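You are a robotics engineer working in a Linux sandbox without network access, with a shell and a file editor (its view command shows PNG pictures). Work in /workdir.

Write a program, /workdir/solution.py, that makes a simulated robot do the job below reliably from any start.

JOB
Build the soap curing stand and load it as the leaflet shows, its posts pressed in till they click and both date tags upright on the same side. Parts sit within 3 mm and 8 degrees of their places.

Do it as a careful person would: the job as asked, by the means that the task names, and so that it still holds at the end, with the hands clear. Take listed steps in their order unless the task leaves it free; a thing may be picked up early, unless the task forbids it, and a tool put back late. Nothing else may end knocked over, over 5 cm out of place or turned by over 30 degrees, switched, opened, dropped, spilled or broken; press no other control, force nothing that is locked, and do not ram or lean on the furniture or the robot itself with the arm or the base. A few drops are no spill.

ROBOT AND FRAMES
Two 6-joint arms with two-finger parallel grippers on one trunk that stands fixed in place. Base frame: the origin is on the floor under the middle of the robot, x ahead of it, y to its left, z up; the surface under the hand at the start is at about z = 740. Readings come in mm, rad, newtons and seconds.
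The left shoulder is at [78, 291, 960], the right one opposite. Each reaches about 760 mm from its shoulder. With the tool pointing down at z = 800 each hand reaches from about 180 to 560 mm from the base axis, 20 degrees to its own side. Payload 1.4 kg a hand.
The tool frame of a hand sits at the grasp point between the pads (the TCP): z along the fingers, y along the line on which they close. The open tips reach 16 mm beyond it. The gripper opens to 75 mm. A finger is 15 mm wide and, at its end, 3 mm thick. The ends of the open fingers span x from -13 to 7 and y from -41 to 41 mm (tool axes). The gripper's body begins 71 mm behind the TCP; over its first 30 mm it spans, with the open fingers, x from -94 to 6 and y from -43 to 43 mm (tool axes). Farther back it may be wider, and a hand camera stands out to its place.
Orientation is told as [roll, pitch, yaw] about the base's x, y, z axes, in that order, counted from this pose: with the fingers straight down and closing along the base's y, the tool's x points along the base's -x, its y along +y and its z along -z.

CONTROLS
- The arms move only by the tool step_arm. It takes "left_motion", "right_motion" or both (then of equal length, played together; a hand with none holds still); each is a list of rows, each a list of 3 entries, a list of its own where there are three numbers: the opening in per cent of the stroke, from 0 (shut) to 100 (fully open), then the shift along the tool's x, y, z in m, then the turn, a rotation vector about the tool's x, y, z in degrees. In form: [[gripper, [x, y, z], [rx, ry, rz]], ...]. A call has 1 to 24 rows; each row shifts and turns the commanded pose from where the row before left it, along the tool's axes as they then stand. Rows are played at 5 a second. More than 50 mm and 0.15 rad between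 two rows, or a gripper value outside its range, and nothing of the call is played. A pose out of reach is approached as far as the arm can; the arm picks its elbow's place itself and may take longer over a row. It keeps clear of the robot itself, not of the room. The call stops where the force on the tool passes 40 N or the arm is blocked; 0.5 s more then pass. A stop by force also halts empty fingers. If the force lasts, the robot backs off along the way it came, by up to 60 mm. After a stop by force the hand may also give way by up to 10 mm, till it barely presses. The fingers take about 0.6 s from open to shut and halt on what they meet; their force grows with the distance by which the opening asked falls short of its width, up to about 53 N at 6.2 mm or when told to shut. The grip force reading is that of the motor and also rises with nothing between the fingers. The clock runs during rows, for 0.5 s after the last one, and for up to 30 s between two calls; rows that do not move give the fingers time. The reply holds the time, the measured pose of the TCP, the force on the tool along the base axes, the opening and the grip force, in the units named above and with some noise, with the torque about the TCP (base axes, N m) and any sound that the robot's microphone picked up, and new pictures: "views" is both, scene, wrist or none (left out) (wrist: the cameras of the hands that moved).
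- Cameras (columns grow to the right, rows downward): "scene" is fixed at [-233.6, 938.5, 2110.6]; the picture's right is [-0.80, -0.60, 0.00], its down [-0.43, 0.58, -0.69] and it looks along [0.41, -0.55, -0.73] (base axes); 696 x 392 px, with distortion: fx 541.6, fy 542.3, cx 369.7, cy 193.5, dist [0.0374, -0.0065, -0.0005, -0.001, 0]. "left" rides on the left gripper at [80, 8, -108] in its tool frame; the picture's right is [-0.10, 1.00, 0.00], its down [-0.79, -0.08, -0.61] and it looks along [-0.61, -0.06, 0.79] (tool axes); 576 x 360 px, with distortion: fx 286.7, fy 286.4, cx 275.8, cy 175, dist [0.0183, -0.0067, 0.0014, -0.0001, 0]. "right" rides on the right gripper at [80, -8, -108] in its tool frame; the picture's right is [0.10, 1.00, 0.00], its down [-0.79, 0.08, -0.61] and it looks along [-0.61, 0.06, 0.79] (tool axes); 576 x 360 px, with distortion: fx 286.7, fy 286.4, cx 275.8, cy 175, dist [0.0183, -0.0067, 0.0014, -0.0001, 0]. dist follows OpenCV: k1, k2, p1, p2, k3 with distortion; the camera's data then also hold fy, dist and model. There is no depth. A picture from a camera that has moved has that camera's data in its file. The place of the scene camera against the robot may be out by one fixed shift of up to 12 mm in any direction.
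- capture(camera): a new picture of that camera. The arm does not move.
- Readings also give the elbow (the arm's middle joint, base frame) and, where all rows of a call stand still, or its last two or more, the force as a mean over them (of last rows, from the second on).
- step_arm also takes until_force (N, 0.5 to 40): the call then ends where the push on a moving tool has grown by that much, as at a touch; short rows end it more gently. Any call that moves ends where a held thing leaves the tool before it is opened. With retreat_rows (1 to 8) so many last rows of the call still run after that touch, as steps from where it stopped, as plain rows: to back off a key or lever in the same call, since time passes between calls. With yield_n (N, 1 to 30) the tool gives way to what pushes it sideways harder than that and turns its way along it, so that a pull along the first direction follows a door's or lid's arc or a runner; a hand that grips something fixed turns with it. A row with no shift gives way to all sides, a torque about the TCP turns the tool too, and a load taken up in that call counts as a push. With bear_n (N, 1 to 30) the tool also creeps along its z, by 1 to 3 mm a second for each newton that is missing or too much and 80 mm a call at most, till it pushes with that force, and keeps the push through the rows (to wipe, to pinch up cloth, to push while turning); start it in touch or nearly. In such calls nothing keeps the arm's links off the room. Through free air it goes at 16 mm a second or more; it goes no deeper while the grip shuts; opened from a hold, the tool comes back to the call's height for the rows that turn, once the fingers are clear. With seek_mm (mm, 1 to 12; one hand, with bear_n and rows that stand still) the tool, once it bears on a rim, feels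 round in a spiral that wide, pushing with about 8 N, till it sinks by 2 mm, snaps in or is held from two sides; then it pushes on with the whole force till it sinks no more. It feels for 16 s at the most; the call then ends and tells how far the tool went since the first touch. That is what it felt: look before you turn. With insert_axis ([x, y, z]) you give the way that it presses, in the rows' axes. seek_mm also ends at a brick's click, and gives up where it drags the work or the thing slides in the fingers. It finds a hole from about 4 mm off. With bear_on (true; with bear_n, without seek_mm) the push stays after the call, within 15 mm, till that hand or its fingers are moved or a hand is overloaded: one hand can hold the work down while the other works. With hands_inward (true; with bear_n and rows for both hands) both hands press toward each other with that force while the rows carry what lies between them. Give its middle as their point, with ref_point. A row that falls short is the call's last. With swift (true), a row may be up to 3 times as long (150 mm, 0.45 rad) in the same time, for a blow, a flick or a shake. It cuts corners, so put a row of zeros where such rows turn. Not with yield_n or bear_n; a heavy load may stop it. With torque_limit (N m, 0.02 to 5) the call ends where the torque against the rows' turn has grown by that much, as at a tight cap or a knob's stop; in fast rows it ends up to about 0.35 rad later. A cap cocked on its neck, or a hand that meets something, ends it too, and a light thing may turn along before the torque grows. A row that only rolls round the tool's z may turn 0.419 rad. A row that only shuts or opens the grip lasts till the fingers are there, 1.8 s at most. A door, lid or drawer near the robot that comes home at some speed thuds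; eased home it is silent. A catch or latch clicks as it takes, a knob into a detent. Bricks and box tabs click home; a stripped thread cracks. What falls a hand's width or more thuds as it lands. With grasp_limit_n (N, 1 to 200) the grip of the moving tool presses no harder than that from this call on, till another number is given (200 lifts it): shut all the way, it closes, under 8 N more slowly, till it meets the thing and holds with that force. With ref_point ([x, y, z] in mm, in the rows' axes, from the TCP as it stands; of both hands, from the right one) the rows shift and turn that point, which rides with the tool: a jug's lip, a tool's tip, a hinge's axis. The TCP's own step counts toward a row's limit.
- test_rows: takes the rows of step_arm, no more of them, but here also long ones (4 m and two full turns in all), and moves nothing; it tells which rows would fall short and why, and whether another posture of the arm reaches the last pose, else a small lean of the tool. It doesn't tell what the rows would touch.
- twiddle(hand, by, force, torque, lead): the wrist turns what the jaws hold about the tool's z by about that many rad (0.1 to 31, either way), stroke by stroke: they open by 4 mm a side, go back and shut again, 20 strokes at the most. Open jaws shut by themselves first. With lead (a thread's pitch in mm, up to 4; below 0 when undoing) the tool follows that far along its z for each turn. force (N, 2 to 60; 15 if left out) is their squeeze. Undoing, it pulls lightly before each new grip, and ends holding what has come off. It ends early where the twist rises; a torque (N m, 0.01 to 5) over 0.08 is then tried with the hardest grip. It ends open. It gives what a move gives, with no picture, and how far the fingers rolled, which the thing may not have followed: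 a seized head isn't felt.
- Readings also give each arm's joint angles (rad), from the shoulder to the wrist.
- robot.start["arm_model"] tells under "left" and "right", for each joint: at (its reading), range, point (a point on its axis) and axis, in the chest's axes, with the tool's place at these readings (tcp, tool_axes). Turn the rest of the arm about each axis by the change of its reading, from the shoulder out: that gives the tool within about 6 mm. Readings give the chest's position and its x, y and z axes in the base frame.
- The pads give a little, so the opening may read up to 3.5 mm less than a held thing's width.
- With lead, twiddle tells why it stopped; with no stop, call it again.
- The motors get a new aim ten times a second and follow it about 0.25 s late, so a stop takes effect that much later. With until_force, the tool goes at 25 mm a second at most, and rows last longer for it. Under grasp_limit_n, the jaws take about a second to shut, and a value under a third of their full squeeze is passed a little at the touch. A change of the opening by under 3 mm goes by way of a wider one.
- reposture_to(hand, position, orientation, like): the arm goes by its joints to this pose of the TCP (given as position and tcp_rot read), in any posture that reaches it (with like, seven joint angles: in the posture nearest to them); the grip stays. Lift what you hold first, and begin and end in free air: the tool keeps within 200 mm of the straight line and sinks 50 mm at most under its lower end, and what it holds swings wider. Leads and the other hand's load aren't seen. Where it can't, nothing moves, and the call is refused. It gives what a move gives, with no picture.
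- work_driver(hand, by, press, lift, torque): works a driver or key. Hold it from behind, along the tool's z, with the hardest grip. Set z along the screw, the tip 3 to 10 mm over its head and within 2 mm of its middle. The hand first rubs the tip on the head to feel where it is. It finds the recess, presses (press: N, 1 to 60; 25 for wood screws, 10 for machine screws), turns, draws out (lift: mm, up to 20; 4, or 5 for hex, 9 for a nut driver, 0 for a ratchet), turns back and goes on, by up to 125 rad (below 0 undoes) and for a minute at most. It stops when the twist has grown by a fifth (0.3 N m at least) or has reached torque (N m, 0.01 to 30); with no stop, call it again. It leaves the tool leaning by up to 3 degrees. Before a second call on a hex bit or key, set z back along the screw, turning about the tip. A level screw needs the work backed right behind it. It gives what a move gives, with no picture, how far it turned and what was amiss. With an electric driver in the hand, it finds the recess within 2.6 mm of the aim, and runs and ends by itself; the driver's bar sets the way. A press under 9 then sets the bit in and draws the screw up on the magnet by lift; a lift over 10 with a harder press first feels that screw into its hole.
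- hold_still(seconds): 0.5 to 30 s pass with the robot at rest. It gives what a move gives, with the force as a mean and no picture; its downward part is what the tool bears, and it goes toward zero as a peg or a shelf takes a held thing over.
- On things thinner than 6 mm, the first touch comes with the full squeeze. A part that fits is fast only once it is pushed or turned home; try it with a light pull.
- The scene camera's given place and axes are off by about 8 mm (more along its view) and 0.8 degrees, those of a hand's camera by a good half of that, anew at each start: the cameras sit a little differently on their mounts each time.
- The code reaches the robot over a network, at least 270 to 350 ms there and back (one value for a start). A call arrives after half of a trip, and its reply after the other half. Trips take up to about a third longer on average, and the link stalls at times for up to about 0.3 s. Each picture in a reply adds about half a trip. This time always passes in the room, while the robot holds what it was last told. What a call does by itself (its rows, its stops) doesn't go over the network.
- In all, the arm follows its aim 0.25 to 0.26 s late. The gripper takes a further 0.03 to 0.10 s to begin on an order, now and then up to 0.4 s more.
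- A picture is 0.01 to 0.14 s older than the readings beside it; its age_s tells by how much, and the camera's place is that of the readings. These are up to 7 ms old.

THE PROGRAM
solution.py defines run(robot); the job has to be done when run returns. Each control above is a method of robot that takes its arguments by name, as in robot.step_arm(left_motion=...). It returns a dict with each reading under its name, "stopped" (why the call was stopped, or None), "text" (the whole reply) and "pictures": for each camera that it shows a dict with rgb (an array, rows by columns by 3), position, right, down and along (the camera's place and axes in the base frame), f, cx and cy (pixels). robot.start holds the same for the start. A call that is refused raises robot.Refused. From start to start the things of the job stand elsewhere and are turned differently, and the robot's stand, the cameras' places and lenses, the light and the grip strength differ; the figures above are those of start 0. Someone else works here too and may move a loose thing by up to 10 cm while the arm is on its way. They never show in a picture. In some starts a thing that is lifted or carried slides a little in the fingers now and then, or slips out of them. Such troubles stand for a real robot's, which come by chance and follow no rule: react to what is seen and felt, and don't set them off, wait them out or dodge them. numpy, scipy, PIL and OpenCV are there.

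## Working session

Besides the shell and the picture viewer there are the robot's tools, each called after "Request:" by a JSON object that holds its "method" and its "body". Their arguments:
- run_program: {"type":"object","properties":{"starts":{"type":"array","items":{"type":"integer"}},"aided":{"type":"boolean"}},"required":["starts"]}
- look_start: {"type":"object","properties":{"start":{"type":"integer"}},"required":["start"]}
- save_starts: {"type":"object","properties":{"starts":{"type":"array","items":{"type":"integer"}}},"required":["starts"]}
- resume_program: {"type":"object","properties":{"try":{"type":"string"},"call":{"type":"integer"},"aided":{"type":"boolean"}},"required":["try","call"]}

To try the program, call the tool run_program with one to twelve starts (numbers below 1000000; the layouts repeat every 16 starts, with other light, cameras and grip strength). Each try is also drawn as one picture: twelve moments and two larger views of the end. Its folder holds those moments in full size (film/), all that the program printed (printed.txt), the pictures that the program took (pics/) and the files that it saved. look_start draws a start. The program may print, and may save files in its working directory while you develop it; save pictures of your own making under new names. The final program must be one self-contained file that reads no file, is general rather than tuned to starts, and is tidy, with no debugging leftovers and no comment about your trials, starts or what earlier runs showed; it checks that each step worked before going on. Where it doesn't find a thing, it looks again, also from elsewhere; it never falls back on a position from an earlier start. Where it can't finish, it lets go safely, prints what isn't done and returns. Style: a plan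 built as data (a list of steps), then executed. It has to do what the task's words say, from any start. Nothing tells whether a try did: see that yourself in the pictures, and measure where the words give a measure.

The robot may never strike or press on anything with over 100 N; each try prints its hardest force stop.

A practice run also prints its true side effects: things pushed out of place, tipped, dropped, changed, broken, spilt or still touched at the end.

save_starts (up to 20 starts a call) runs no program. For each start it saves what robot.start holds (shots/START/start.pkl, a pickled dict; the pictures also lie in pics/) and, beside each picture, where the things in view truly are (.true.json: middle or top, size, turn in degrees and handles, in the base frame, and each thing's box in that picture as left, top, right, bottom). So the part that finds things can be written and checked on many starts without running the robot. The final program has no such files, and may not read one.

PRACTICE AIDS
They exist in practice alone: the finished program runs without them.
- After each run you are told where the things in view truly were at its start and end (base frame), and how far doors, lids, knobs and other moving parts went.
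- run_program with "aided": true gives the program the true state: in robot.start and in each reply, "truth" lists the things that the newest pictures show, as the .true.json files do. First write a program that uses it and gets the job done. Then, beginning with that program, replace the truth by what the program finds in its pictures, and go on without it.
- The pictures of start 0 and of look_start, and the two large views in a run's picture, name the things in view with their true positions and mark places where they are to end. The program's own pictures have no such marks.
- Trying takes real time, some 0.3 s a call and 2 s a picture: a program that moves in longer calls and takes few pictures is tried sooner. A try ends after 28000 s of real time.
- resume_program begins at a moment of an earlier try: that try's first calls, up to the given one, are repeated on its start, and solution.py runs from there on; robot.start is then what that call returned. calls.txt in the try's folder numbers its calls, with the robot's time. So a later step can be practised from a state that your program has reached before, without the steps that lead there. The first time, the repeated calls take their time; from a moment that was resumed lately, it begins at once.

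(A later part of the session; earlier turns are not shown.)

```bash
cd /workdir; cat src/30_picture.py src/40_trays.py
```

```text
# ------------------------------------------------------------------------------ pictures

# Logs of red over green and of green over blue. Charcoal is a grey darker than what is round it.
COLOURS = {"grey": (0.04, 0.12), "charcoal": (0.17, 0.2), "clay": (-0.13, 0.35), "rose": (0.36, 0.03),
           "honey": (0.27, 1.05), "blue": (-0.25, -0.15), "orange": (0.36, 0.7), "wood": (0.27, 0.42),
           "brown": (0.42, 0.4)}
UNSEEN, GREY, CHARCOAL = -1, 0, 1


def unlike(logs, colour):
    """How far the logs of colours are from a named colour, which pales in bright light."""
    red, green, blue = np.moveaxis(logs, -1, 0)
    strength = 1 - 0.7 * (green - 4.95).clip(0)
    return np.hypot(red - green - strength * COLOURS[colour][0], 0.7 * (green - blue - strength * COLOURS[colour][1]))


def camera_pose(shot):
    left, _, right = np.linalg.svd(np.array([shot["right"], shot["down"], shot["along"]]).T)
    pose = shift(shot["position"])
    pose[:3, :3] = left @ right
    return pose


class Picture:
    """A picture of a hand camera, with the pose that it was taken from."""

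    def __init__(self, shot, arm):
        self.arm, self.width = arm, arm.width
        self.joints = arm.chain.solve(camera_pose(shot) @ inverse(arm.mount))[0]
        self.rgb = cv2.GaussianBlur(np.asarray(shot["rgb"], np.uint8), (0, 0), 0.6)
        self.focal = np.array([shot["f"], shot.get("fy", shot["f"])])
        self.centre = np.array([shot["cx"], shot["cy"]])
        self.dist = np.array(shot.get("dist", np.zeros(5)), float)
        self.size = np.array(self.rgb.shape[1::-1])
        self.update()

    def update(self):
        """Works out the camera's pose, and which pixels the hand covers."""
        self.tool = self.arm.true(self.joints)
        self.pose = self.tool @ self.arm.eye
        self.hand = np.zeros(self.rgb.shape[:2], np.uint8)
        fingers = finger_points(self.width + 0.01)
        body = np.array(list(itertools.product((7, -94), (-46, 46), (-66, -100))), float)
        for part in (fingers[fingers[:, 1] > 0], fingers[fingers[:, 1] < 0], body):
            pixels = self.project(carry(self.tool, part))
            cv2.fillConvexPoly(self.hand, cv2.convexHull(pixels.round().astype(np.int32)), 1)
        self.hand = cv2.dilate(self.hand, np.ones((9, 9), np.uint8))

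    def local(self, points):
        return (points - self.pose[:3, 3]) @ self.pose[:3, :3]

    def project(self, points):
        local = self.local(points)
        x, y = np.moveaxis(local[..., :2] / np.maximum(local[..., 2:], 1), -1, 0).clip(-4, 4)
        k1, k2, p1, p2 = self.dist[:4]
        r2 = np.minimum(x * x + y * y, 2)
        radial = 1 + k1 * r2 + k2 * r2 * r2
        return self.centre + self.focal * np.stack([x * radial + 2 * p1 * x * y + p2 * (r2 + 2 * x * x),
                                                    y * radial + p1 * (r2 + 2 * y * y) + 2 * p2 * x * y], -1)

    def sees(self, points, pixels):
        """Which points lie in the picture and not behind the hand."""
        inside = np.all((pixels > 2) & (pixels < self.size - 3), -1) & (self.local(points)[..., 2] > 20)
        whole = np.where(inside[..., None], pixels, 0).round().astype(int)
        in_tool = (points - self.tool[:3, 3]) @ self.tool[:3, :3]
        between = (abs(in_tool[..., 1]) < self.width / 2 + 2) & (self.width > 14) & (in_tool[..., 2] > -60)
        return inside & ((self.hand[whole[..., 1], whole[..., 0]] == 0) | (in_tool[..., 0] > 9) | between)

    def colours(self, pixels):
        """The colours at a two-dimensional array of pixels."""
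        pixels = pixels.astype(np.float32)
        return cv2.remap(self.rgb, pixels[..., 0], pixels[..., 1], cv2.INTER_LINEAR,
                         borderMode=cv2.BORDER_REPLICATE).astype(np.float32)

    def named(self):
        """The number of the nearest named colour of each pixel."""
        logs = np.log(self.rgb.astype(np.float32) + 6)
        distances = [unlike(logs, colour) for colour in COLOURS]
        distances[CHARCOAL] += (logs[..., 1] > 4.8)
        named = np.argmin(distances, 0).astype(np.int8)
        around = cv2.morphologyEx(logs[..., 1], cv2.MORPH_CLOSE, np.ones((91, 91), np.uint8))
        dark = (around - logs[..., 1] > 0.42) & (logs[..., 1] < 4.65)
        return np.where(named <= CHARCOAL, dark, named)

    def labels(self, points):
        """The number of the named colour at each point, or UNSEEN."""
        pixels = self.project(points)
        seen = self.sees(points, pixels)
        columns, rows = pixels[seen].round().astype(int).T
        found = np.full(seen.shape, UNSEEN, np.int8)
        found[seen] = self.named[rows, columns]
        return found


def hidden(eye, points, boxes, inset=0.3):
    """Which points have one of the boxes between them and the eye."""
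    found = np.zeros(len(points), bool)
    way = eye - points + 1e-9
    for centre, half in boxes:
        low, high = (centre - half + inset - points) / way, (centre + half - inset - points) / way
        enter, leave = np.minimum(low, high).max(1), np.maximum(low, high).min(1)
        found |= (leave > np.maximum(enter, 0)) & (enter < 1)
    return found


def behind(picture, points, things):
    """Which points the picture can't show for one of the things."""
    found = np.zeros(len(points), bool)
    for thing in things:
        back = inverse(thing.pose)
        found |= hidden(carry(back, picture.pose[:3, 3]), carry(back, points), thing.shape.boxes)
    return found


def visible_edges(picture, thing, pose, others=()):
    """Points on the edges that the picture shows of a thing, their outward normals and kinds.

    Gripped charcoal shows its creases better than its outline. A gripped post's top is in the hand's shade.
    """
    edges, boxes, rounding = thing.shape
    if thing.kind == "post":
        pose = pose @ turn(Z, heading(carry(inverse(pose), picture.pose[:3, 3])))
    eye = carry(inverse(pose), picture.pose[:3, 3])
    way = unit(eye - edges[:, :3])
    facing = np.stack([(way * edges[:, 3:6]).sum(1), (way * edges[:, 6:9]).sum(1)])
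    front, back = facing > 0
    crease = (facing.min(0) > 0.12) & (thing.gripped and thing.colour == "charcoal")
    shaded = (edges[:, 2] > POST_BODY / 2) & (thing.gripped and thing.kind == "post")
    keep = np.where(edges[:, 9] == RIM, front, front != back) & ~shaded | crease
    edges, kinds = edges[keep], np.where(crease, CREASE, edges[:, 9])[keep]
    points = edges[:, :3]
    normals = unit(np.cross(np.cross(edges[:, 3:6], edges[:, 6:9]), points - eye))
    outward = edges[:, 6:9] + edges[:, 3:6] * (kinds != RIM)[:, None]
    normals *= np.sign((normals * outward).sum(1))[:, None]
    points = points + rounding * np.where((kinds == CREASE)[:, None], unit(outward), normals)
    keep = np.ones(len(points), bool)
    if len(boxes) > 1:
        keep = ~hidden(eye, points, boxes) & ((kinds == RIM) | ~hidden(2 * points - eye, points, boxes))
    points, normals, kinds = carry(pose, points[keep]), normals[keep] @ pose[:3, :3].T, kinds[keep]
    keep = picture.sees(points, picture.project(points)) & ~behind(picture, points, others)
    return points[keep], normals[keep], kinds[keep]


def edge_strength(rgb, thing, kinds):
    """How much the colours along lines across a thing's edges look like leaving it, at each step."""
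    logs = np.log(rgb + 6)
    if thing.kind in TRAY_TOP:
        like = logs[..., 0] - logs[..., 2] * (kinds == OUTLINE)[:, None]
        return 0.95 * (like[:, 2:-6] - like[:, 6:-2])
    away, light = unlike(logs, thing.colour), logs[..., 1]
    own = (2.5 - away[:, :-8] / 0.12).clip(0, 1)
    if thing.colour == "charcoal":
        away, own = away + 0.7 * light, own * ((4.8 - light[:, :-8]) / 0.2).clip(0, 1)
    rise = np.sqrt((away[:, 6:-2] - away[:, 2:-6]).clip(0) * (away[:, 8:] - away[:, :-8]).clip(0))
    shading = (abs(light[:, 2:-6] - light[:, 6:-2]) - 0.03).clip(0, 0.2)
    if thing.gripped:
        change = np.sqrt(norm(logs[:, 6:-2] - logs[:, 2:-6]) * norm(logs[:, 8:] - logs[:, :-8]))
        rise = np.maximum(rise, np.where(kinds == CREASE, 0.9, 0.5)[:, None] * change - 0.01)
    return own * (rise + shading * (0.5 if thing.kind == "post" else 0.2))


def match_edges(picture, thing, pixels, across, kinds, reach):
    """How far outward each edge lies from where it is expected (pixels), and how clear it is."""
    steps = np.arange(-reach - 2, reach + 2.01, 0.5)
    line = pixels[:, None] + across[:, None] * steps[:, None]
    along = across[:, None, ::-1] * [1.3, -1.3]
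    rgb = sum(picture.colours(line + k * along) for k in (-1, 0, 1)) / 3
    drop = edge_strength(rgb, thing, kinds)
    slope = norm(rgb[:, 4:-2] - rgb[:, 2:-4])
    peak = (slope[:, 1:-1] >= slope[:, :-2]) & (slope[:, 1:-1] > slope[:, 2:])
    worth = peak * np.sqrt(drop.clip(0, 0.5)) * np.exp(-0.8 * (steps[4:-4] / reach) ** 2)
    best, rows = worth.argmax(1), np.arange(len(pixels))
    before, top, after = (slope[rows, best + k] for k in range(3))
    offset = steps[best + 4] + 0.25 * (before - after) / np.minimum(before - 2 * top + after, -1e-6)
    clear = np.clip((drop[rows, best] - 0.02) / 0.1, 0, 1) * (worth.max(1) > 0)
    return offset.clip(-reach, reach), clear


Fit = namedtuple("Fit", "pose support samples information")


def moved(pose, step):
    """A pose shifted and turned about its own origin, both along the base frame's axes."""
    return shift(pose[:3, 3] + step[:3]) @ twist(np.r_[0, 0, 0, step[3:]]) @ shift(-pose[:3, 3]) @ pose


def step_between(start, end):
    return np.r_[end[:3, 3] - start[:3, 3], cv2.Rodrigues(end[:3, :3] @ start[:3, :3].T)[0].ravel()]


def spread(along, degrees, axes=np.eye(3)):
    """The information matrix of a pose known to so many mm and degrees along the given axes."""
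    sigma = np.r_[np.broadcast_to(along, 3), np.radians(np.broadcast_to(degrees, 3))]
    both = np.kron(np.eye(2), axes)
    return both @ np.diag(sigma ** -2.0) @ both.T


def fit_edges(pictures, thing, start, prior, reaches, others=(), expected=None):
    """Moves the thing's model from start onto its edges in the pictures.

    prior holds it to the expected pose. Each of several pictures may be off by a pixel or
    two. support counts the edge samples that agree in the end.
    """
    pose, expected, size = start, start if expected is None else expected, 6 + 2 * len(pictures)
    stiffness, slips = np.eye(size) * (0.5 if len(pictures) > 1 else 1e6), np.zeros(size - 6)
    stiffness[:6, :6] = prior
    for reach in reaches:
        rows, offsets, weights = [np.zeros((0, size))], [[]], [[]]
        for k, picture in enumerate(pictures):
            points, normals, kinds = visible_edges(picture, thing, pose, others)
            if len(points):
                across, own = (normals @ picture.pose[:3, :3])[:, :2], slice(2 * k, 2 * k + 2)
                scale = picture.focal[0] / picture.local(points)[:, 2] / norm(across)
                row = np.zeros((len(points), size))
                row[:, :6] = np.c_[normals, np.cross(points - pose[:3, 3], normals)] * scale[:, None]
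                row[:, 6:][:, own] = unit(across)
                offset, clear = match_edges(picture, thing, picture.project(points) + slips[own], unit(across),
                                            kinds, reach)
                rows.append(row)
                offsets.append(offset)
                weights.append(clear)
        rows, offsets, weights = np.vstack(rows), np.concatenate(offsets), np.concatenate(weights)
        astray, step = np.r_[step_between(expected, pose), slips], np.zeros(size)
        for k in range(4):
            weighted = rows.T * (0.3 * weights / (1 + ((offsets - rows @ step) * (2 + k) / reach) ** 2))
            step = np.linalg.solve(weighted @ rows + stiffness, weighted @ offsets - stiffness @ astray)
        pose, slips = moved(pose, step[:6]), slips + step[6:]
    agreed = weights * np.exp(-0.5 * ((offsets - rows @ step) / max(0.6, 0.25 * reach)) ** 2)
    return Fit(pose, agreed.sum(), len(agreed), (weighted @ rows)[:6, :6])


def share(fit):
    return fit.support / max(fit.samples, 12)


def merit(fit):
    return fit.support * share(fit)


def filling(pictures, thing, others):
    """Which part of a thing, as far as the pictures show it, has its colour."""
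    centre, half = thing.shape.boxes[0]
    points = carry(thing.pose, centre + half * np.array(list(itertools.product((-0.7, -0.25, 0.25, 0.7), repeat=3))))
    alike = []
    for picture in pictures:
        pixels = picture.project(points)
        logs = np.log(picture.colours(pixels[None])[0] + 6)
        like = (unlike(logs, thing.colour) < 0.24) & (logs[:, 1] < (4.8 if thing.colour == "charcoal" else 9))
        alike += like[picture.sees(points, pixels) & ~behind(picture, points, others)].tolist()
    return np.mean(alike) if alike else 0.0


# ----------------------------------------------------- the trays, and calibration by them

def floor_plan(corner, size, cell, height):
    """A level grid of points; rows run along x and columns along y."""
    xs, ys = (corner[k] + cell * np.arange(int(size[k] / cell)) for k in (0, 1))
    return np.stack(np.meshgrid(xs, ys, [height], indexing="ij"), -1)[:, :, 0]


def patch(half, yaw, cell, size):
    """A turned rectangle as a filter kernel for such a grid."""
    points = floor_plan((-size * cell, -size * cell), [(2 * size + 1.5) * cell] * 2, cell, 0)
    local = abs(points @ turn(Z, yaw)[:3, :2])
    return np.clip((np.array(half[:2]) - local) / cell + 0.5, 0, 1).prod(-1).astype(np.float32)


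def spot_trays(picture):
    """Finds base and deck as long wooden patches and fits them. The darker one is the base."""
    cell = 5.0
    grid = floor_plan((200, -650), (560, 1100), cell, MAT_Z + 20)
    pixels = picture.project(grid)
    rgb, seen = picture.colours(pixels) + 10, picture.sees(grid, pixels).astype(np.float32)
    warmth = np.log(rgb[..., 0] / rgb[..., 2])
    wooden = np.tanh((warmth - np.percentile(warmth[seen > 0], 20) - 0.35) * 6).astype(np.float32) * seen
    yaws, scores = np.arange(-24, 25, 4), []
    for yaw in yaws:
        inner, outer = patch((46, 172), yaw, cell, 44), patch((76, 210), yaw, cell, 44)
        ring = outer - patch((60, 190), yaw, cell, 44)
        scores.append(cv2.filter2D(wooden, -1, inner / inner.sum() - ring / ring.sum(), borderType=0))
    best, best_yaw, found = np.max(scores, 0), np.argmax(scores, 0), []
    for _ in range(4):
        cell_at = np.unravel_index(best.argmax(), best.shape)
        guess = level(np.r_[grid[cell_at][:2], MAT_Z], yaws[best_yaw[cell_at]])
        inside = np.all(abs(carry(inverse(guess), grid)[..., :2]) < (45, 170), -1) & (seen > 0)
        best[np.all(abs(carry(inverse(guess), grid)[..., :2]) < (80, 200), -1)] = -9
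        for kind, colour in (("base", "brown"), ("deck", "wood")):
            thing = Thing(kind, colour, guess)
            fit = max((fit_edges([picture], thing, guess @ shift((x, y, 0)), spread(30, 5), (12, 9, 6, 4, 3, 2))
                       for x in (-7, 7) for y in (-24, -8, 8, 24)), key=lambda fit: fit.support)
            thing.pose = fit.pose
            if share(fit) > 0.55 and fit.support > 120 and inside.any():
                found.append((thing, fit.support, np.median(rgb[inside][:, 1])))
    pairs = [(base, deck) for base, deck in itertools.permutations(found, 2)
             if (base[0].kind, deck[0].kind) == ("base", "deck") and base[2] < 0.8 * deck[2]]
    if not pairs:
        return None
    base, deck = max(pairs, key=lambda pair: pair[0][1] + pair[1][1])
    return base[0], deck[0]


def sight_trays(picture, trays):
    """Fits the trays in a picture whose camera may point several degrees off."""
    logs = np.log(picture.rgb.astype(np.float32) + 10)
    maps = []
    for channel in (logs[..., 0] - logs[..., 2], logs[..., 0]):
        right, down = (cv2.Sobel(channel, -1, k, 1 - k) / 4 for k in (1, 0))
        for cos, sin, _ in spokes(12).tolist():
            fall = (-(right * cos + down * sin) - abs(right * sin - down * cos) - 0.02).clip(0, 0.12)
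            maps.append(cv2.GaussianBlur(cv2.dilate(fall, np.ones((5, 5))), (0, 0), 1.5)[::2, ::2])
    maps = np.pad(np.array(maps), ((0, 0), (60, 60), (60, 60)))
    samples = [visible_edges(picture, tray, tray.pose) for tray in trays]
    points, normals, kinds = (np.concatenate(part)[::3] for part in zip(*samples))
    camera, steps, tried = picture.pose, np.arange(-4, 5, 1), []
    for right, down, roll in itertools.product(range(-48, 49, 16), range(-48, 49, 16), range(-6, 7, 2)):
        picture.pose = camera @ twist(np.r_[0, 0, 0, np.array([down, right]) / picture.focal, np.radians(roll)])
        across = normals @ picture.pose[:3, :3]
        layer = (np.round(np.arctan2(across[:, 1], across[:, 0]) * 6 / np.pi) % 12 + 12 * kinds).astype(int)
        at = (picture.project(points) / 2).round().clip(-50, picture.size // 2 + 50).astype(int) + 60
        votes = maps[layer[:, None, None], at[:, 1, None, None] + steps[:, None], at[:, 0, None, None] + steps].sum(0)
        row, column = np.unravel_index(votes.argmax(), votes.shape)
        rest = np.array([steps[row], -steps[column]]) * 2 / picture.focal
        tried.append((votes.max(), picture.pose @ twist(np.r_[0, 0, 0, rest, 0])))
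    picture.pose = camera
    starts = [camera @ inverse(pose) for _, pose in sorted(tried, key=lambda trial: -trial[0])[:4]]
    return [max((fit_edges([picture], tray, start @ tray.pose, spread(15, 2), (10, 7, 5, 3, 2, 2))
                 for start in starts), key=lambda fit: fit.support) for tray in trays]


FINGERTIP = np.array([7.5, 0.0, 12.7])


def find_fingertip(pictures):
    """Where the camera sees the shut fingers' tip: their outline is in all its pictures."""
    edges = 0
    for picture in pictures:
        logs = np.log(picture.rgb.astype(np.float32) + 10)
        edges += np.minimum(np.hypot(norm(cv2.Sobel(logs, -1, 1, 0)), norm(cv2.Sobel(logs, -1, 0, 1))), 3)
    flank = [(0, side * (2.2 + 0.152 * back), -back) for back in range(2, 23) for side in (-1, 1)]
    outline = FINGERTIP + np.array(flank + [(0, y, 0) for y in np.linspace(-1, 1, 9)])
    pixels = picture.project(carry(picture.tool, np.vstack([outline, outline * (1, 0, 1) - 3 * Z, FINGERTIP])))
    offset = np.zeros(2)
    for step, count, calm in ((1.0, 24, 1), (0.1, 15, 0)):
        tries = offset + step * np.array(list(itertools.product(range(-count, count + 1), repeat=2)))
        at = (pixels[None, :-1] + tries[:, None]).astype(np.float32)
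        on, within = np.split(cv2.remap(edges, at[..., 0], at[..., 1], cv2.INTER_CUBIC), 2, axis=1)
        offset = tries[(on.sum(1) - calm * within.sum(1)).argmax()]
    return (pixels[-1] + offset - picture.centre) / picture.focal


Sighting = namedtuple("Sighting", "picture tray in_camera weight")
ERROR_SIGMA = np.r_[np.radians([0.3, 0.3, 0.3, 4, 4, 4]), 30, 30, 30, 5, 5, 5, np.radians([0.5] * 3)]


def sighting(picture, tray, fit):
    """A tray's pose as one camera saw it, weighted in the tray's own axes."""
    axes = np.kron(np.eye(2), fit.pose[:3, :3])
    variance = inverse(axes.T @ fit.information @ axes + spread(50, 10)) + inverse(spread(0.6, 0.15))
    return Sighting(picture, tray, inverse(picture.pose) @ fit.pose, np.linalg.cholesky(inverse(variance)).T)


def calibrate(arms, trays, sightings):
    """Fits the arms' errors and the trays' places so that all sightings agree."""
    def apply(values):
        for k, arm in enumerate(arms):
            arm.error = values[15 * k:15 * k + 15]
        for tray, (x, y, yaw) in zip(trays, values[30:].reshape(-1, 3)):
            tray.pose = level((x, y, MAT_Z), yaw)

    def misfit(seen):
        arm = seen.picture.arm
        return seen.weight @ difference(seen.tray.pose, arm.true(seen.picture.joints) @ arm.eye @ seen.in_camera)

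    def belief(arm):
        """The errors are small, and nearly cancel at the TCP in front of the shoulder."""
        ahead = hand_pose(arm.chain.shoulder + (340, 0, -60))
        astray = arm.true(arm.chain.solve(ahead)[0])[:3, 3] - ahead[:3, 3]
        tip = carry(inverse(arm.eye), FINGERTIP)
        tip_astray = [] if arm.fingertip is None else (tip[:2] / tip[2] - arm.fingertip) / (0.002, 0.004)
        return np.r_[arm.error / ERROR_SIGMA, astray / (1.5, 3, 1.5), tip_astray]

    def residuals(values):
        apply(values)
        return np.concatenate([misfit(seen) for seen in sightings] + [belief(arm) for arm in arms])

    values = np.r_[arms[0].error, arms[1].error,
                   np.ravel([(*tray.position[:2], heading(tray.pose[:3, 0])) for tray in trays])]
    probes = np.diag(np.r_[ERROR_SIGMA, ERROR_SIGMA, np.ones(3 * len(trays))] * 1e-3)
    for k in range(6):
        now = residuals(values)
        if k % 3 == 0:
            slopes = np.array([residuals(values + probe) - now for probe in probes]).T
        weights = np.ones(len(now))
        sizes = norm(now[:6 * len(sightings)].reshape(-1, 6))
        weights[:6 * len(sightings)] = np.repeat(1 / (1 + (sizes / max(4, 2 * np.median(sizes))) ** 2), 6)
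        values = values - probes @ np.linalg.solve(slopes.T * weights @ slopes, slopes.T * weights @ now)
    apply(values)
    return np.array([norm(misfit(seen)) for seen in sightings])


def face_slot(tray, pictures):
    """Turns the tray's frame round if the pictures show its slot on the other side."""
    darkness = []
    for side in (1, -1):
        lines = np.array([[(side * (SLOT_X + x), y, TRAY_TOP[tray.kind]) for y in range(-16, 17, 4)]
                          for x in (-6, -1, 0, 1, 6)], float)
        ratios = []
        for picture in pictures:
            points = carry(tray.pose, lines)
            pixels = picture.project(points)
            if picture.sees(points, pixels).all():
                light = np.median(picture.colours(pixels)[..., 0], 1) + 5
                ratios.append(light[1:4].min() / light[[0, 4]].min())
        darkness.append(np.median(ratios) if ratios else 0.9)
    if darkness[1] < darkness[0]:
        tray.pose = tray.pose @ turn(Z, 180)
    return darkness
```

```bash
cd /workdir; cat src/45_search.py src/50_room.py src/90_plan.py
```

```text
# ------------------------------------------------------------- the table and what is on it
# Lengths on the table count from the place that is meant for the base.

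TABLE_X, TABLE_Y, MAT_X, MAT_Y = (-257, 282), 600, (-222, 62), 436
SILL_Y, SILL_Z = 527, (200, 290)
LEAFLET_FOOT, LEAFLET_LEAN, LEAFLET_HALF = 82, 30, np.array([2.0, 210.0, 150.0])
PLATFORM = (shift((35, 0, 860)), (120, 428, 30))


def best_shift(pictures, borders, direction, shifts):
    """The shift at which pictures get darker across borders, each given as points and a step."""
    light = np.vstack([points - step for points, step in borders]) + shifts[:, None, None] * direction
    dark = np.vstack([points + step for points, step in borders]) + shifts[:, None, None] * direction
    total = np.zeros(len(shifts))
    for picture in pictures:
        pixels = picture.project(light), picture.project(dark)
        fall = np.log(picture.colours(pixels[0])[..., 2] + 6) - np.log(picture.colours(pixels[1])[..., 2] + 6)
        total += (fall.clip(-0.5, 0.5) * picture.sees(light, pixels[0]) * picture.sees(dark, pixels[1])).sum(1)
    return shifts[total.argmax()] * direction


class Table:
    """Where the table with its mat, the walls, the window sill and the leaflet are."""

    def __init__(self, pictures, base):
        def line(start, end):
            return self.origin + np.linspace(start, end, 20)

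        self.origin = np.r_[base.position[:2], TABLE_Z]
        shifts = np.arange(-160, 161, 2.0)
        self.origin += best_shift(pictures, [(line((x, -450, 0), (x, 450, 0)), 4 * np.sign(x) * X)
                                             for x in TABLE_X], X, shifts)
        self.origin += best_shift(pictures, [(line((-200, y, z), (50, y, z)), 4 * side * Y) for y, z, side in
                                             ((-TABLE_Y, 0, -1), (-MAT_Y, 6, 1), (MAT_Y, 6, -1))], Y, shifts)
        board = shift(self.origin + LEAFLET_FOOT * X) @ turn(Y, LEAFLET_LEAN) @ shift(LEAFLET_HALF[2] * Z)
        sides = [(carry(board, np.linspace((0, side, 0), (0, side, 0.9), 20) * LEAFLET_HALF), 5 * side * Y)
                 for side in (-1, 1)]
        board = shift(best_shift(pictures, sides, Y, shifts)) @ board
        self.leaflet = (board @ shift(40 * X), LEAFLET_HALF + (40, 3, 3))
        self.holders = []
        self.fixtures = [self.block(TABLE_X, (-900, 2000), (-60, -5)), self.block(MAT_X, (-MAT_Y, MAT_Y), (-50, 1)),
                         self.leaflet,
                         self.block((TABLE_X[1], 600), (-900, 2000), (0, 900)),
                         self.block((-900, 600), (-900, -TABLE_Y), (0, 900)),
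                         self.block((-900, 600), (-900, -SILL_Y), SILL_Z),
                         self.block(TABLE_X, (TABLE_Y + 30, 2000), (0, 80)),
                         PLATFORM]

    def block(self, *ranges):
        ranges = np.array(ranges, float)
        return shift(self.origin + ranges.mean(1)), np.diff(ranges)[:, 0] / 2

    def inside(self, points, xs, half_width):
        """How far points lie inside a rectangle on the table."""
        x, y = np.moveaxis((points - self.origin)[..., :2], -1, 0)
        return np.minimum(np.minimum(x - xs[0], xs[1] - x), half_width - abs(y))

    def ground(self, points):
        return np.where(self.inside(points, MAT_X, MAT_Y) > 0, MAT_Z, TABLE_Z)


# The ways in which a thing can rest: its turn, the height of its middle and the yaws that differ.
STANCES = {"soap": [(np.eye(4), 25, 180), (turn(X, 90), 11, 180), (turn(Y, 90), 35, 180)],
           "tag": [(np.eye(4), 20, 180), (turn(Y, 90), 1.5, 90)],
           "post": [(np.eye(4), 56, 1), (turn(Y, 90), 9, 360)],
           "base": [(np.eye(4), 0, 180)], "deck": [(np.eye(4), 0, 180)]}
# The ways in which it can lean on something after a fall.
LEANING = {"soap": [(turn(X, 30), 27, 360), (turn(X, 60), 22, 360), (turn(Y, 30), 39, 360), (turn(Y, 60), 42, 360)],
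           "tag": [(turn(Y, 30), 18, 360), (turn(Y, 60), 11, 360)],
           "post": [(turn(Y, tilt), 5 + 50 * abs(np.cos(np.radians(tilt))), 360) for tilt in (25, 50, 70, 110, 130, 155)]}
# The share of its edges by which a thing is surely known.
SURE = {"soap": 0.52, "tag": 0.44, "post": 0.42, "base": 0.4, "deck": 0.45}
CELL, POST_PITCH = np.array([5.0, 5.0, 10.0]), 52.0


class Search:
    """Finds things by the colours that several pictures agree on in a grid of space."""

    def __init__(self, pictures, table, centre, radius, top=850):
        self.pictures, self.table = pictures, table
        low = np.maximum(centre[:2] - radius, table.origin[:2] + (TABLE_X[0], -TABLE_Y))
        high = np.minimum(centre[:2] + radius, table.origin[:2] + (TABLE_X[1], TABLE_Y - 20))
        self.grid = np.moveaxis(np.mgrid[low[0]:high[0]:CELL[0], low[1]:high[1]:CELL[1],
                                         TABLE_Z + 6:top:CELL[2]], 0, -1).astype(np.float32)
        self.votes = np.zeros((len(COLOURS),) + self.grid.shape[:3], np.float32)
        for picture in pictures:
            labels = picture.labels(self.grid)
            weight = np.minimum(1, (380 / norm(self.grid - picture.pose[:3, 3])) ** 3)
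            for number, votes in enumerate(self.votes):
                votes += weight * (labels == number)

    def occupancy(self, colour, others):
        """How surely each cell outside the known things is filled with a colour."""
        own, grey = self.votes[list(COLOURS).index(colour)], self.votes[GREY]
        if colour == "wood":
            own = own + 0.7 * self.votes[list(COLOURS).index("orange")]
        filled = own / (own + 2 * grey + 0.4 * (self.votes.sum(0) - own - grey) + 0.2)
        some = filled > 0.05
        known = Obstacles(others, [self.table.leaflet] + self.table.holders)
        filled[some] *= known.gaps(self.grid[some], far=6.0) > 4
        return filled

    def guesses(self, filled, boxes, stances):
        """For each stance and yaw of a shape: its pose, its height, and the best score and layer by place."""
        corners = np.array(list(itertools.product((-1, 0, 1), repeat=3)))
        inner = [centre + corners * np.maximum(half - 5, 0) for centre, half in boxes]
        outer = np.vstack([(points + corners * 14)[abs(corners).sum(1) % 3 > 0] for points in inner])
        reach = norm(outer).max()
        pad = np.ceil(reach / CELL).astype(int)
        padded = np.pad(filled, np.c_[pad, pad])

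        def mean(points):
            cells = np.unique((points / CELL).round().astype(int), axis=0) + pad
            return sum(padded[x:, y:, z:][tuple(slice(n) for n in filled.shape)] for x, y, z in cells) / len(cells)

        for stance, height, yaws in stances:
            lift = self.grid[..., 2] - self.table.ground(self.grid) - height
            unlikely = np.clip((abs(lift) - 5) / 40, 0, 0.25) + 9 * (lift < -6)
            for yaw in range(0, yaws, 5 if reach > 80 else 15):
                pose = turn(Z, yaw) @ stance
                around = carry(pose, outer)
                score = mean(carry(pose, np.vstack(inner))) - 0.7 * mean(around[around[:, 2] > -height]) - unlikely
                yield pose, height, score.max(2), score.argmax(2)

    def find_posts(self, others):
        """The four posts that stand in a row, and the bar that holds them."""
        places = POST_PITCH * np.array([-1.5, -0.5, 0.5, 1.5])[:, None] * Y
        boxes = [(place, SHAPES["post"].boxes[0][1]) for place in places]
        pose, height, score, _ = max(self.guesses(self.occupancy("wood", others), boxes, [(np.eye(4), 56, 180)]),
                                     key=lambda guess: guess[2].max())
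        middle = self.grid[np.unravel_index(score.argmax(), score.shape)][0].astype(float)
        pose = shift(np.r_[middle[:2], MAT_Z + height]) @ pose
        posts = [Thing("post", "wood", shift(place)) for place in carry(pose, places)]
        for post in posts + posts:
            post.pose = refit(self.pictures, post, spread((4, 4, 0.5), 0.3), (7, 5, 3, 2), others + posts).pose
        row = posts[-1].position - posts[0].position
        bar = level(np.mean([post.position for post in posts], 0) - (height - 7) * Z, heading(row))
        return (posts, (bar, np.array([112.0, 20.0, 7.0]))) if score.max() > 0.3 else ([], None)

    def is_likely(self, thing, fit, others, fallen):
        """Whether the edges and the colour of a find agree with the pictures, and there is room for it."""
        core = carry(thing.pose, CORNERS * thing.shape.boxes[0][1] / 2)
        gaps = [Obstacles([other]).gaps(core).min() + 3 * (other.kind in TRAY_TOP) for other in others]
        if min(gaps + [Obstacles([], [PLATFORM]).gaps(core).min()]) < 0 or fit.samples < 60:
            return False
        if fallen and thing.kind in LEANING:
            return share(fit) > SURE[thing.kind] and filling(self.pictures, thing, others) > SURE[thing.kind] + 0.1
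        return share(fit) > 0.3

    def best_of(self, thing, starts, prior, others):
        """Moves a thing to the best of the fits from several starting poses, and returns that."""
        fits = []
        for thing.pose in starts:
            fits.append(refit(self.pictures, thing, prior, (9, 6, 4, 3, 2), others))
        for _ in range(2):
            thing.pose = max(fits, key=merit).pose
            fits.append(refit(self.pictures, thing, prior, (6, 4, 3, 2), others))
        thing.pose = max(fits, key=merit).pose
        return max(fits, key=merit)

    def find(self, kind, colour, count, others, fallen, hints=()):
        """Up to count things of a kind and colour that are not among the others.

        hints are lists of poses to try before those that the colours point to.
        """
        stances, prior = STANCES[kind][:1 if kind == "tag" else None], spread((12, 12, 3), (5, 5, 20))
        if fallen and kind in LEANING:
            stances, prior = STANCES[kind] + LEANING[kind], spread((12, 12, 6), (12, 12, 20))
        guesses = self.guesses(self.occupancy(colour, others), SHAPES[kind].boxes[:1], stances)
        poses, heights, scores, layers = (np.array(part) for part in zip(*guesses))
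        floor, found = self.grid[:, :, 0], []

        def peaks():
            for _ in range(count + 3):
                if scores.max() > 0.12:
                    distance = norm(floor - floor[np.unravel_index(scores.max(0).argmax(), floor.shape[:2])])
                    local = np.where(distance < 25, scores, -9).reshape(len(poses), -1)
                    scores[:, distance < 18] = -9
                    yield [start(k, local[k].argmax()) for k in np.argsort(-local.max(1))[:30 if fallen else 8]]

        def start(k, number):
            cell = np.unravel_index(number, floor.shape[:2])
            position = self.grid[cell][layers[k][cell]].astype(float)
            resting = self.table.ground(position) + heights[k]
            return shift(np.r_[position[:2], resting if position[2] < resting + 9 else position[2]]) @ poses[k]

        for starts in itertools.chain(hints, peaks()):
            thing = Thing(kind, colour, None)
            fit = self.best_of(thing, starts, prior, others)
            if self.is_likely(thing, fit, others + [other for _, other in found], fallen):
                if fallen and kind in ("tag", "post"):
                    thing.pose = (print_up if kind == "tag" else foot_down)(self.pictures, thing, others)
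                found.append((fit, thing))
                scores[:, thing.covers(floor, 12)] = -9
            if sum(share(fit) > 0.6 for fit, _ in found) >= count:
                break
        return [thing for _, thing in sorted(found, key=lambda entry: -share(entry[0]))[:count]]


def print_up(pictures, tag, others):
    """A tag's pose, turned so that the print is in its upper half."""
    face, ink = np.moveaxis(np.mgrid[0:1, -17:18, -17:18], 0, -1)[0].astype(float), 0.1 * Z
    points = carry(tag.pose, face)
    for picture in pictures:
        pixels = picture.project(points)
        slant = abs(unit(picture.pose[:3, 3] - tag.position) @ tag.pose[:3, 0])
        if slant > 0.4 and picture.sees(points, pixels).all() and not behind(picture, points[::17, ::17].reshape(-1, 3), others).any():
            light = np.log(picture.colours(pixels).sum(-1) + 18)
            strokes = cv2.morphologyEx(light, cv2.MORPH_BLACKHAT, np.ones((7, 7), np.uint8))
            ink = ink + (strokes[..., None] * face).sum((0, 1))
    return tag.pose @ max((turn(X, angle) for angle in (0, 90, 180, 270)), key=lambda turned: turned[:3, 2] @ ink)


def foot_down(pictures, post, others):
    """A post's pose, turned so that its blunt and its pointed peg are where the pictures show them."""
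    fits = [fit_edges(pictures, post, post.pose @ turn(X, angle), spread(3, 3), (3, 2, 2), others) for angle in (0, 180)]
    return max(fits, key=merit).pose


def refit(pictures, thing, prior, reaches, others):
    """Fits a thing from its last known pose, in the pictures that show it best."""
    def worth(picture):
        points = carry(thing.pose, thing.shape.edges[::7, :3])
        return picture.sees(points, picture.project(points)).mean() / norm(thing.position - picture.pose[:3, 3])

    near = [other for other in others if other is not thing and
            (other.kind in TRAY_TOP or norm(other.position - thing.position) < 160)]
    return fit_edges(sorted(pictures, key=worth)[-6:], thing, thing.pose, prior, reaches, near)
# ------------------------------------------------------------------------- keeping clear

def hand_balls(opening):
    """The hand as balls (x, y, z, radius) in the tool frame."""
    body = [(x, y, z, 13) for x in np.linspace(-83, -4, 5) for y in (-33, -11, 11, 33) for z in (-76, -96)]
    motor = [(-44, 0, -122, 42), (-44, 0, -160, 42)]
    camera = [(87, 0, -117, 22)] + [(x, 0, -112, 10) for x in (18, 36, 54)]
    fingers = finger_points(opening)
    return np.vstack([np.c_[fingers, np.zeros(len(fingers))], body, motor, camera])


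def surface_points(thing, spacing=14):
    """Points over the boxes of a thing, in its own frame."""
    points = []
    for centre, half in thing.shape.boxes:
        grid = np.array(list(itertools.product(*(np.linspace(-1, 1, 2 + int(2 * h / spacing)) for h in half))))
        points.append(centre + half * grid[abs(grid).max(1) == 1])
    return np.vstack(points)


class Obstacles:
    """Boxes to keep clear of, above the table."""

    def __init__(self, things, fixtures=()):
        self.things = things
        boxes = [(thing.pose @ shift(centre), half) for thing in things for centre, half in thing.shape.boxes]
        poses, halves = zip(*(boxes + list(fixtures)))
        self.poses, self.halves = np.array(poses), np.array(halves, float)
        self.extent = (abs(self.poses[:, :3, :3]) @ self.halves[..., None])[..., 0]

    def gaps(self, points, radii=0.0, far=40.0):
        """How far each ball stays from the nearest box, up to far."""
        gaps = np.full(points.shape[:-1], far)
        radii = np.broadcast_to(radii, gaps.shape)
        cloud, centres = points.reshape(-1, 3), self.poses[:, :3, 3]
        away = np.maximum(cloud.min(0, initial=1e9) - centres, centres - cloud.max(0, initial=-1e9)) - self.extent
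        some = away.max(1) < far + radii.max(initial=0)
        for pose, half, extent in zip(self.poses[some], self.halves[some], self.extent[some]):
            near = (abs(points - pose[:3, 3]) - extent).max(-1) < far + radii
            if near.any():
                beyond = abs((points[near] - pose[:3, 3]) @ pose[:3, :3]) - half
                gap = norm(np.maximum(beyond, 0)) + np.minimum(beyond.max(1), 0) - radii[near]
                gaps[near] = np.minimum(gaps[near], gap)
        return gaps

    def clearance(self, arm, joints, balls, far=12.0):
        """The smallest gap of the hand, wrist and forearm for each row of joint readings."""
        tools = arm.true(joints)
        points = balls[:, :3] @ np.swapaxes(tools[:, :3, :3], 1, 2) + tools[:, None, :3, 3]
        elbow, end, wrist = np.split(arm.chain.links(arm.true_joints(joints)), 3, axis=1)
        forearm = end + (elbow - end) * np.array([[0], [0.25], [0.5], [0.75], [1]])
        motor = wrist + 58 * unit(np.cross(wrist - end, np.cross(Z, wrist - arm.chain.shoulder)))
        radii = np.r_[balls[:, 3], [45] * 5, 38]
        return self.gaps(np.concatenate([points, forearm, motor], 1), radii, far).min(1)


def raised(arm, joints, height, pull):
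    """Joints that take the tool up to a height and nearer to the shoulder, as far as they can."""
    pose = arm.chain.forward(joints)
    inward = unit((arm.chain.shoulder - pose[:3, 3]) * (1, 1, 0))
    joints = arm.chain.solve(shift(max(0, height - pose[2, 3]) * Z + pull * inward) @ pose)[0]
    joints = joints + max(0, FOREARM_BEND + 0.45 - joints[2]) * np.array([0, -0.5, 1, -0.5, 0, 0])
    return np.clip(joints, JOINT_LOW + 0.07, JOINT_HIGH - 0.07)


def eased(arm, corners, pace):
    """Joint readings along the corners, in rows that start and end gently, and the way gone."""
    fine = np.vstack([np.linspace(a, b, 30) for a, b in zip(corners, corners[1:])])
    poses = arm.chain.forward(fine)
    turned = np.linalg.norm(np.diff(poses[:, :3, :3], axis=0), axis=(1, 2)) * 215
    gone = np.r_[0, np.cumsum(np.maximum(norm(np.diff(poses[:, :3, 3], axis=0)), turned))]
    marks = [0.0]
    while marks[-1] < gone[-1] or len(marks) == 1:
        marks.append(min(gone[-1], marks[-1] + min(pace, 12 + marks[-1], 6 + 0.5 * (gone[-1] - marks[-1]))))
    return np.stack([np.interp(marks, gone, column) for column in fine.T], 1), np.array(marks)


def route(arm, goal, obstacles, margin):
    """The lowest way to the goal joints that keeps the hand and its load clear of things."""
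    balls = hand_balls(max(arm.width, arm.opening))
    if arm.load:
        points = carry(arm.hold, surface_points(arm.load))
        balls = np.vstack([balls, np.c_[points, np.zeros(len(points))]])
    best = None
    for height, pull in ((0, 0), (880, 0), (920, 0), (960, 0), (960, 70), (1010, 0), (1010, 70), (1070, 100)):
        vias = [raised(arm, end, height, pull) for end in (arm.joints, goal)] if height else []
        way, gone = eased(arm, [arm.joints] + vias + [goal], 32 if arm.load else 40)
        gaps = obstacles.clearance(arm, np.vstack([way, (way[1:] + way[:-1]) / 2]), balls, margin + 2.0)
        gone = np.r_[gone, (gone[1:] + gone[:-1]) / 2]
        wanted = np.minimum(gaps[0] + 0.15 * gone, gaps[len(way) - 1] + 0.15 * (gone.max() - gone)) - 2
        lack = (np.minimum(wanted, margin) - gaps).max()
        if best is None or lack < best[0]:
            best = lack, way[1:], gaps.min() - min(gaps[0], gaps[len(way) - 1], 4)
        if lack <= 0:
            break
    if best[2] < -3:
        raise Trouble("no free way")
    return best[1]




# ------------------------------------------------------------------------------ the plan

Step = namedtuple("Step", "title seats")


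def pockets(tray, *colours):
    """A tray's six pockets from left to right, as seen from the side with the slot."""
    height = TRAY_TOP[tray] - POCKET_DEPTH + SOAP_HALF[2]
    return [Seat("soap", colour, tray, (0, y, height)) for colour, y in zip(colours, POCKETS_Y)]


def slot(tray, colour):
    return [Seat("tag", colour, tray, (SLOT_X, 0, TRAY_TOP[tray] - SLOT_DEPTH + TAG_HALF[2]))]


PLAN = [
    Step("stand the lower soaps in the base",
         pockets("base", "charcoal", "clay", "charcoal", "clay", "charcoal", "clay")),
    Step("put the blue tag into the base", slot("base", "blue")),
    Step("press the four posts in till they click",
         [Seat("post", "wood", "base", (x, y, PLATE_TOP["base"] + POST_BODY / 2)) for x, y in HOLES.values()]),
    Step("set the deck on the posts, its slot above that of the base",
         [Seat("deck", "wood", "base", (0, 0, PLATE_TOP["base"] + POST_BODY))]),
    Step("stand the upper soaps in the deck",
         pockets("deck", "rose", "honey", "rose", "honey", "rose", "honey")),
    Step("put the orange tag into the deck", slot("deck", "orange")),
]


def run(robot):
    job = Job(robot, PLAN)
    try:
        job.scene.survey()
        for count in range(len(PLAN)):
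            job.work_off(PLAN[:count + 1])
    except job.troubles as trouble:
        print(f"Stopped: {trouble}")
        print("Not done:", "; ".join(step.title for step in PLAN if job.open_seats(step)))
    for _ in range(4):
        if job.attempt(job.withdraw):
            return
```

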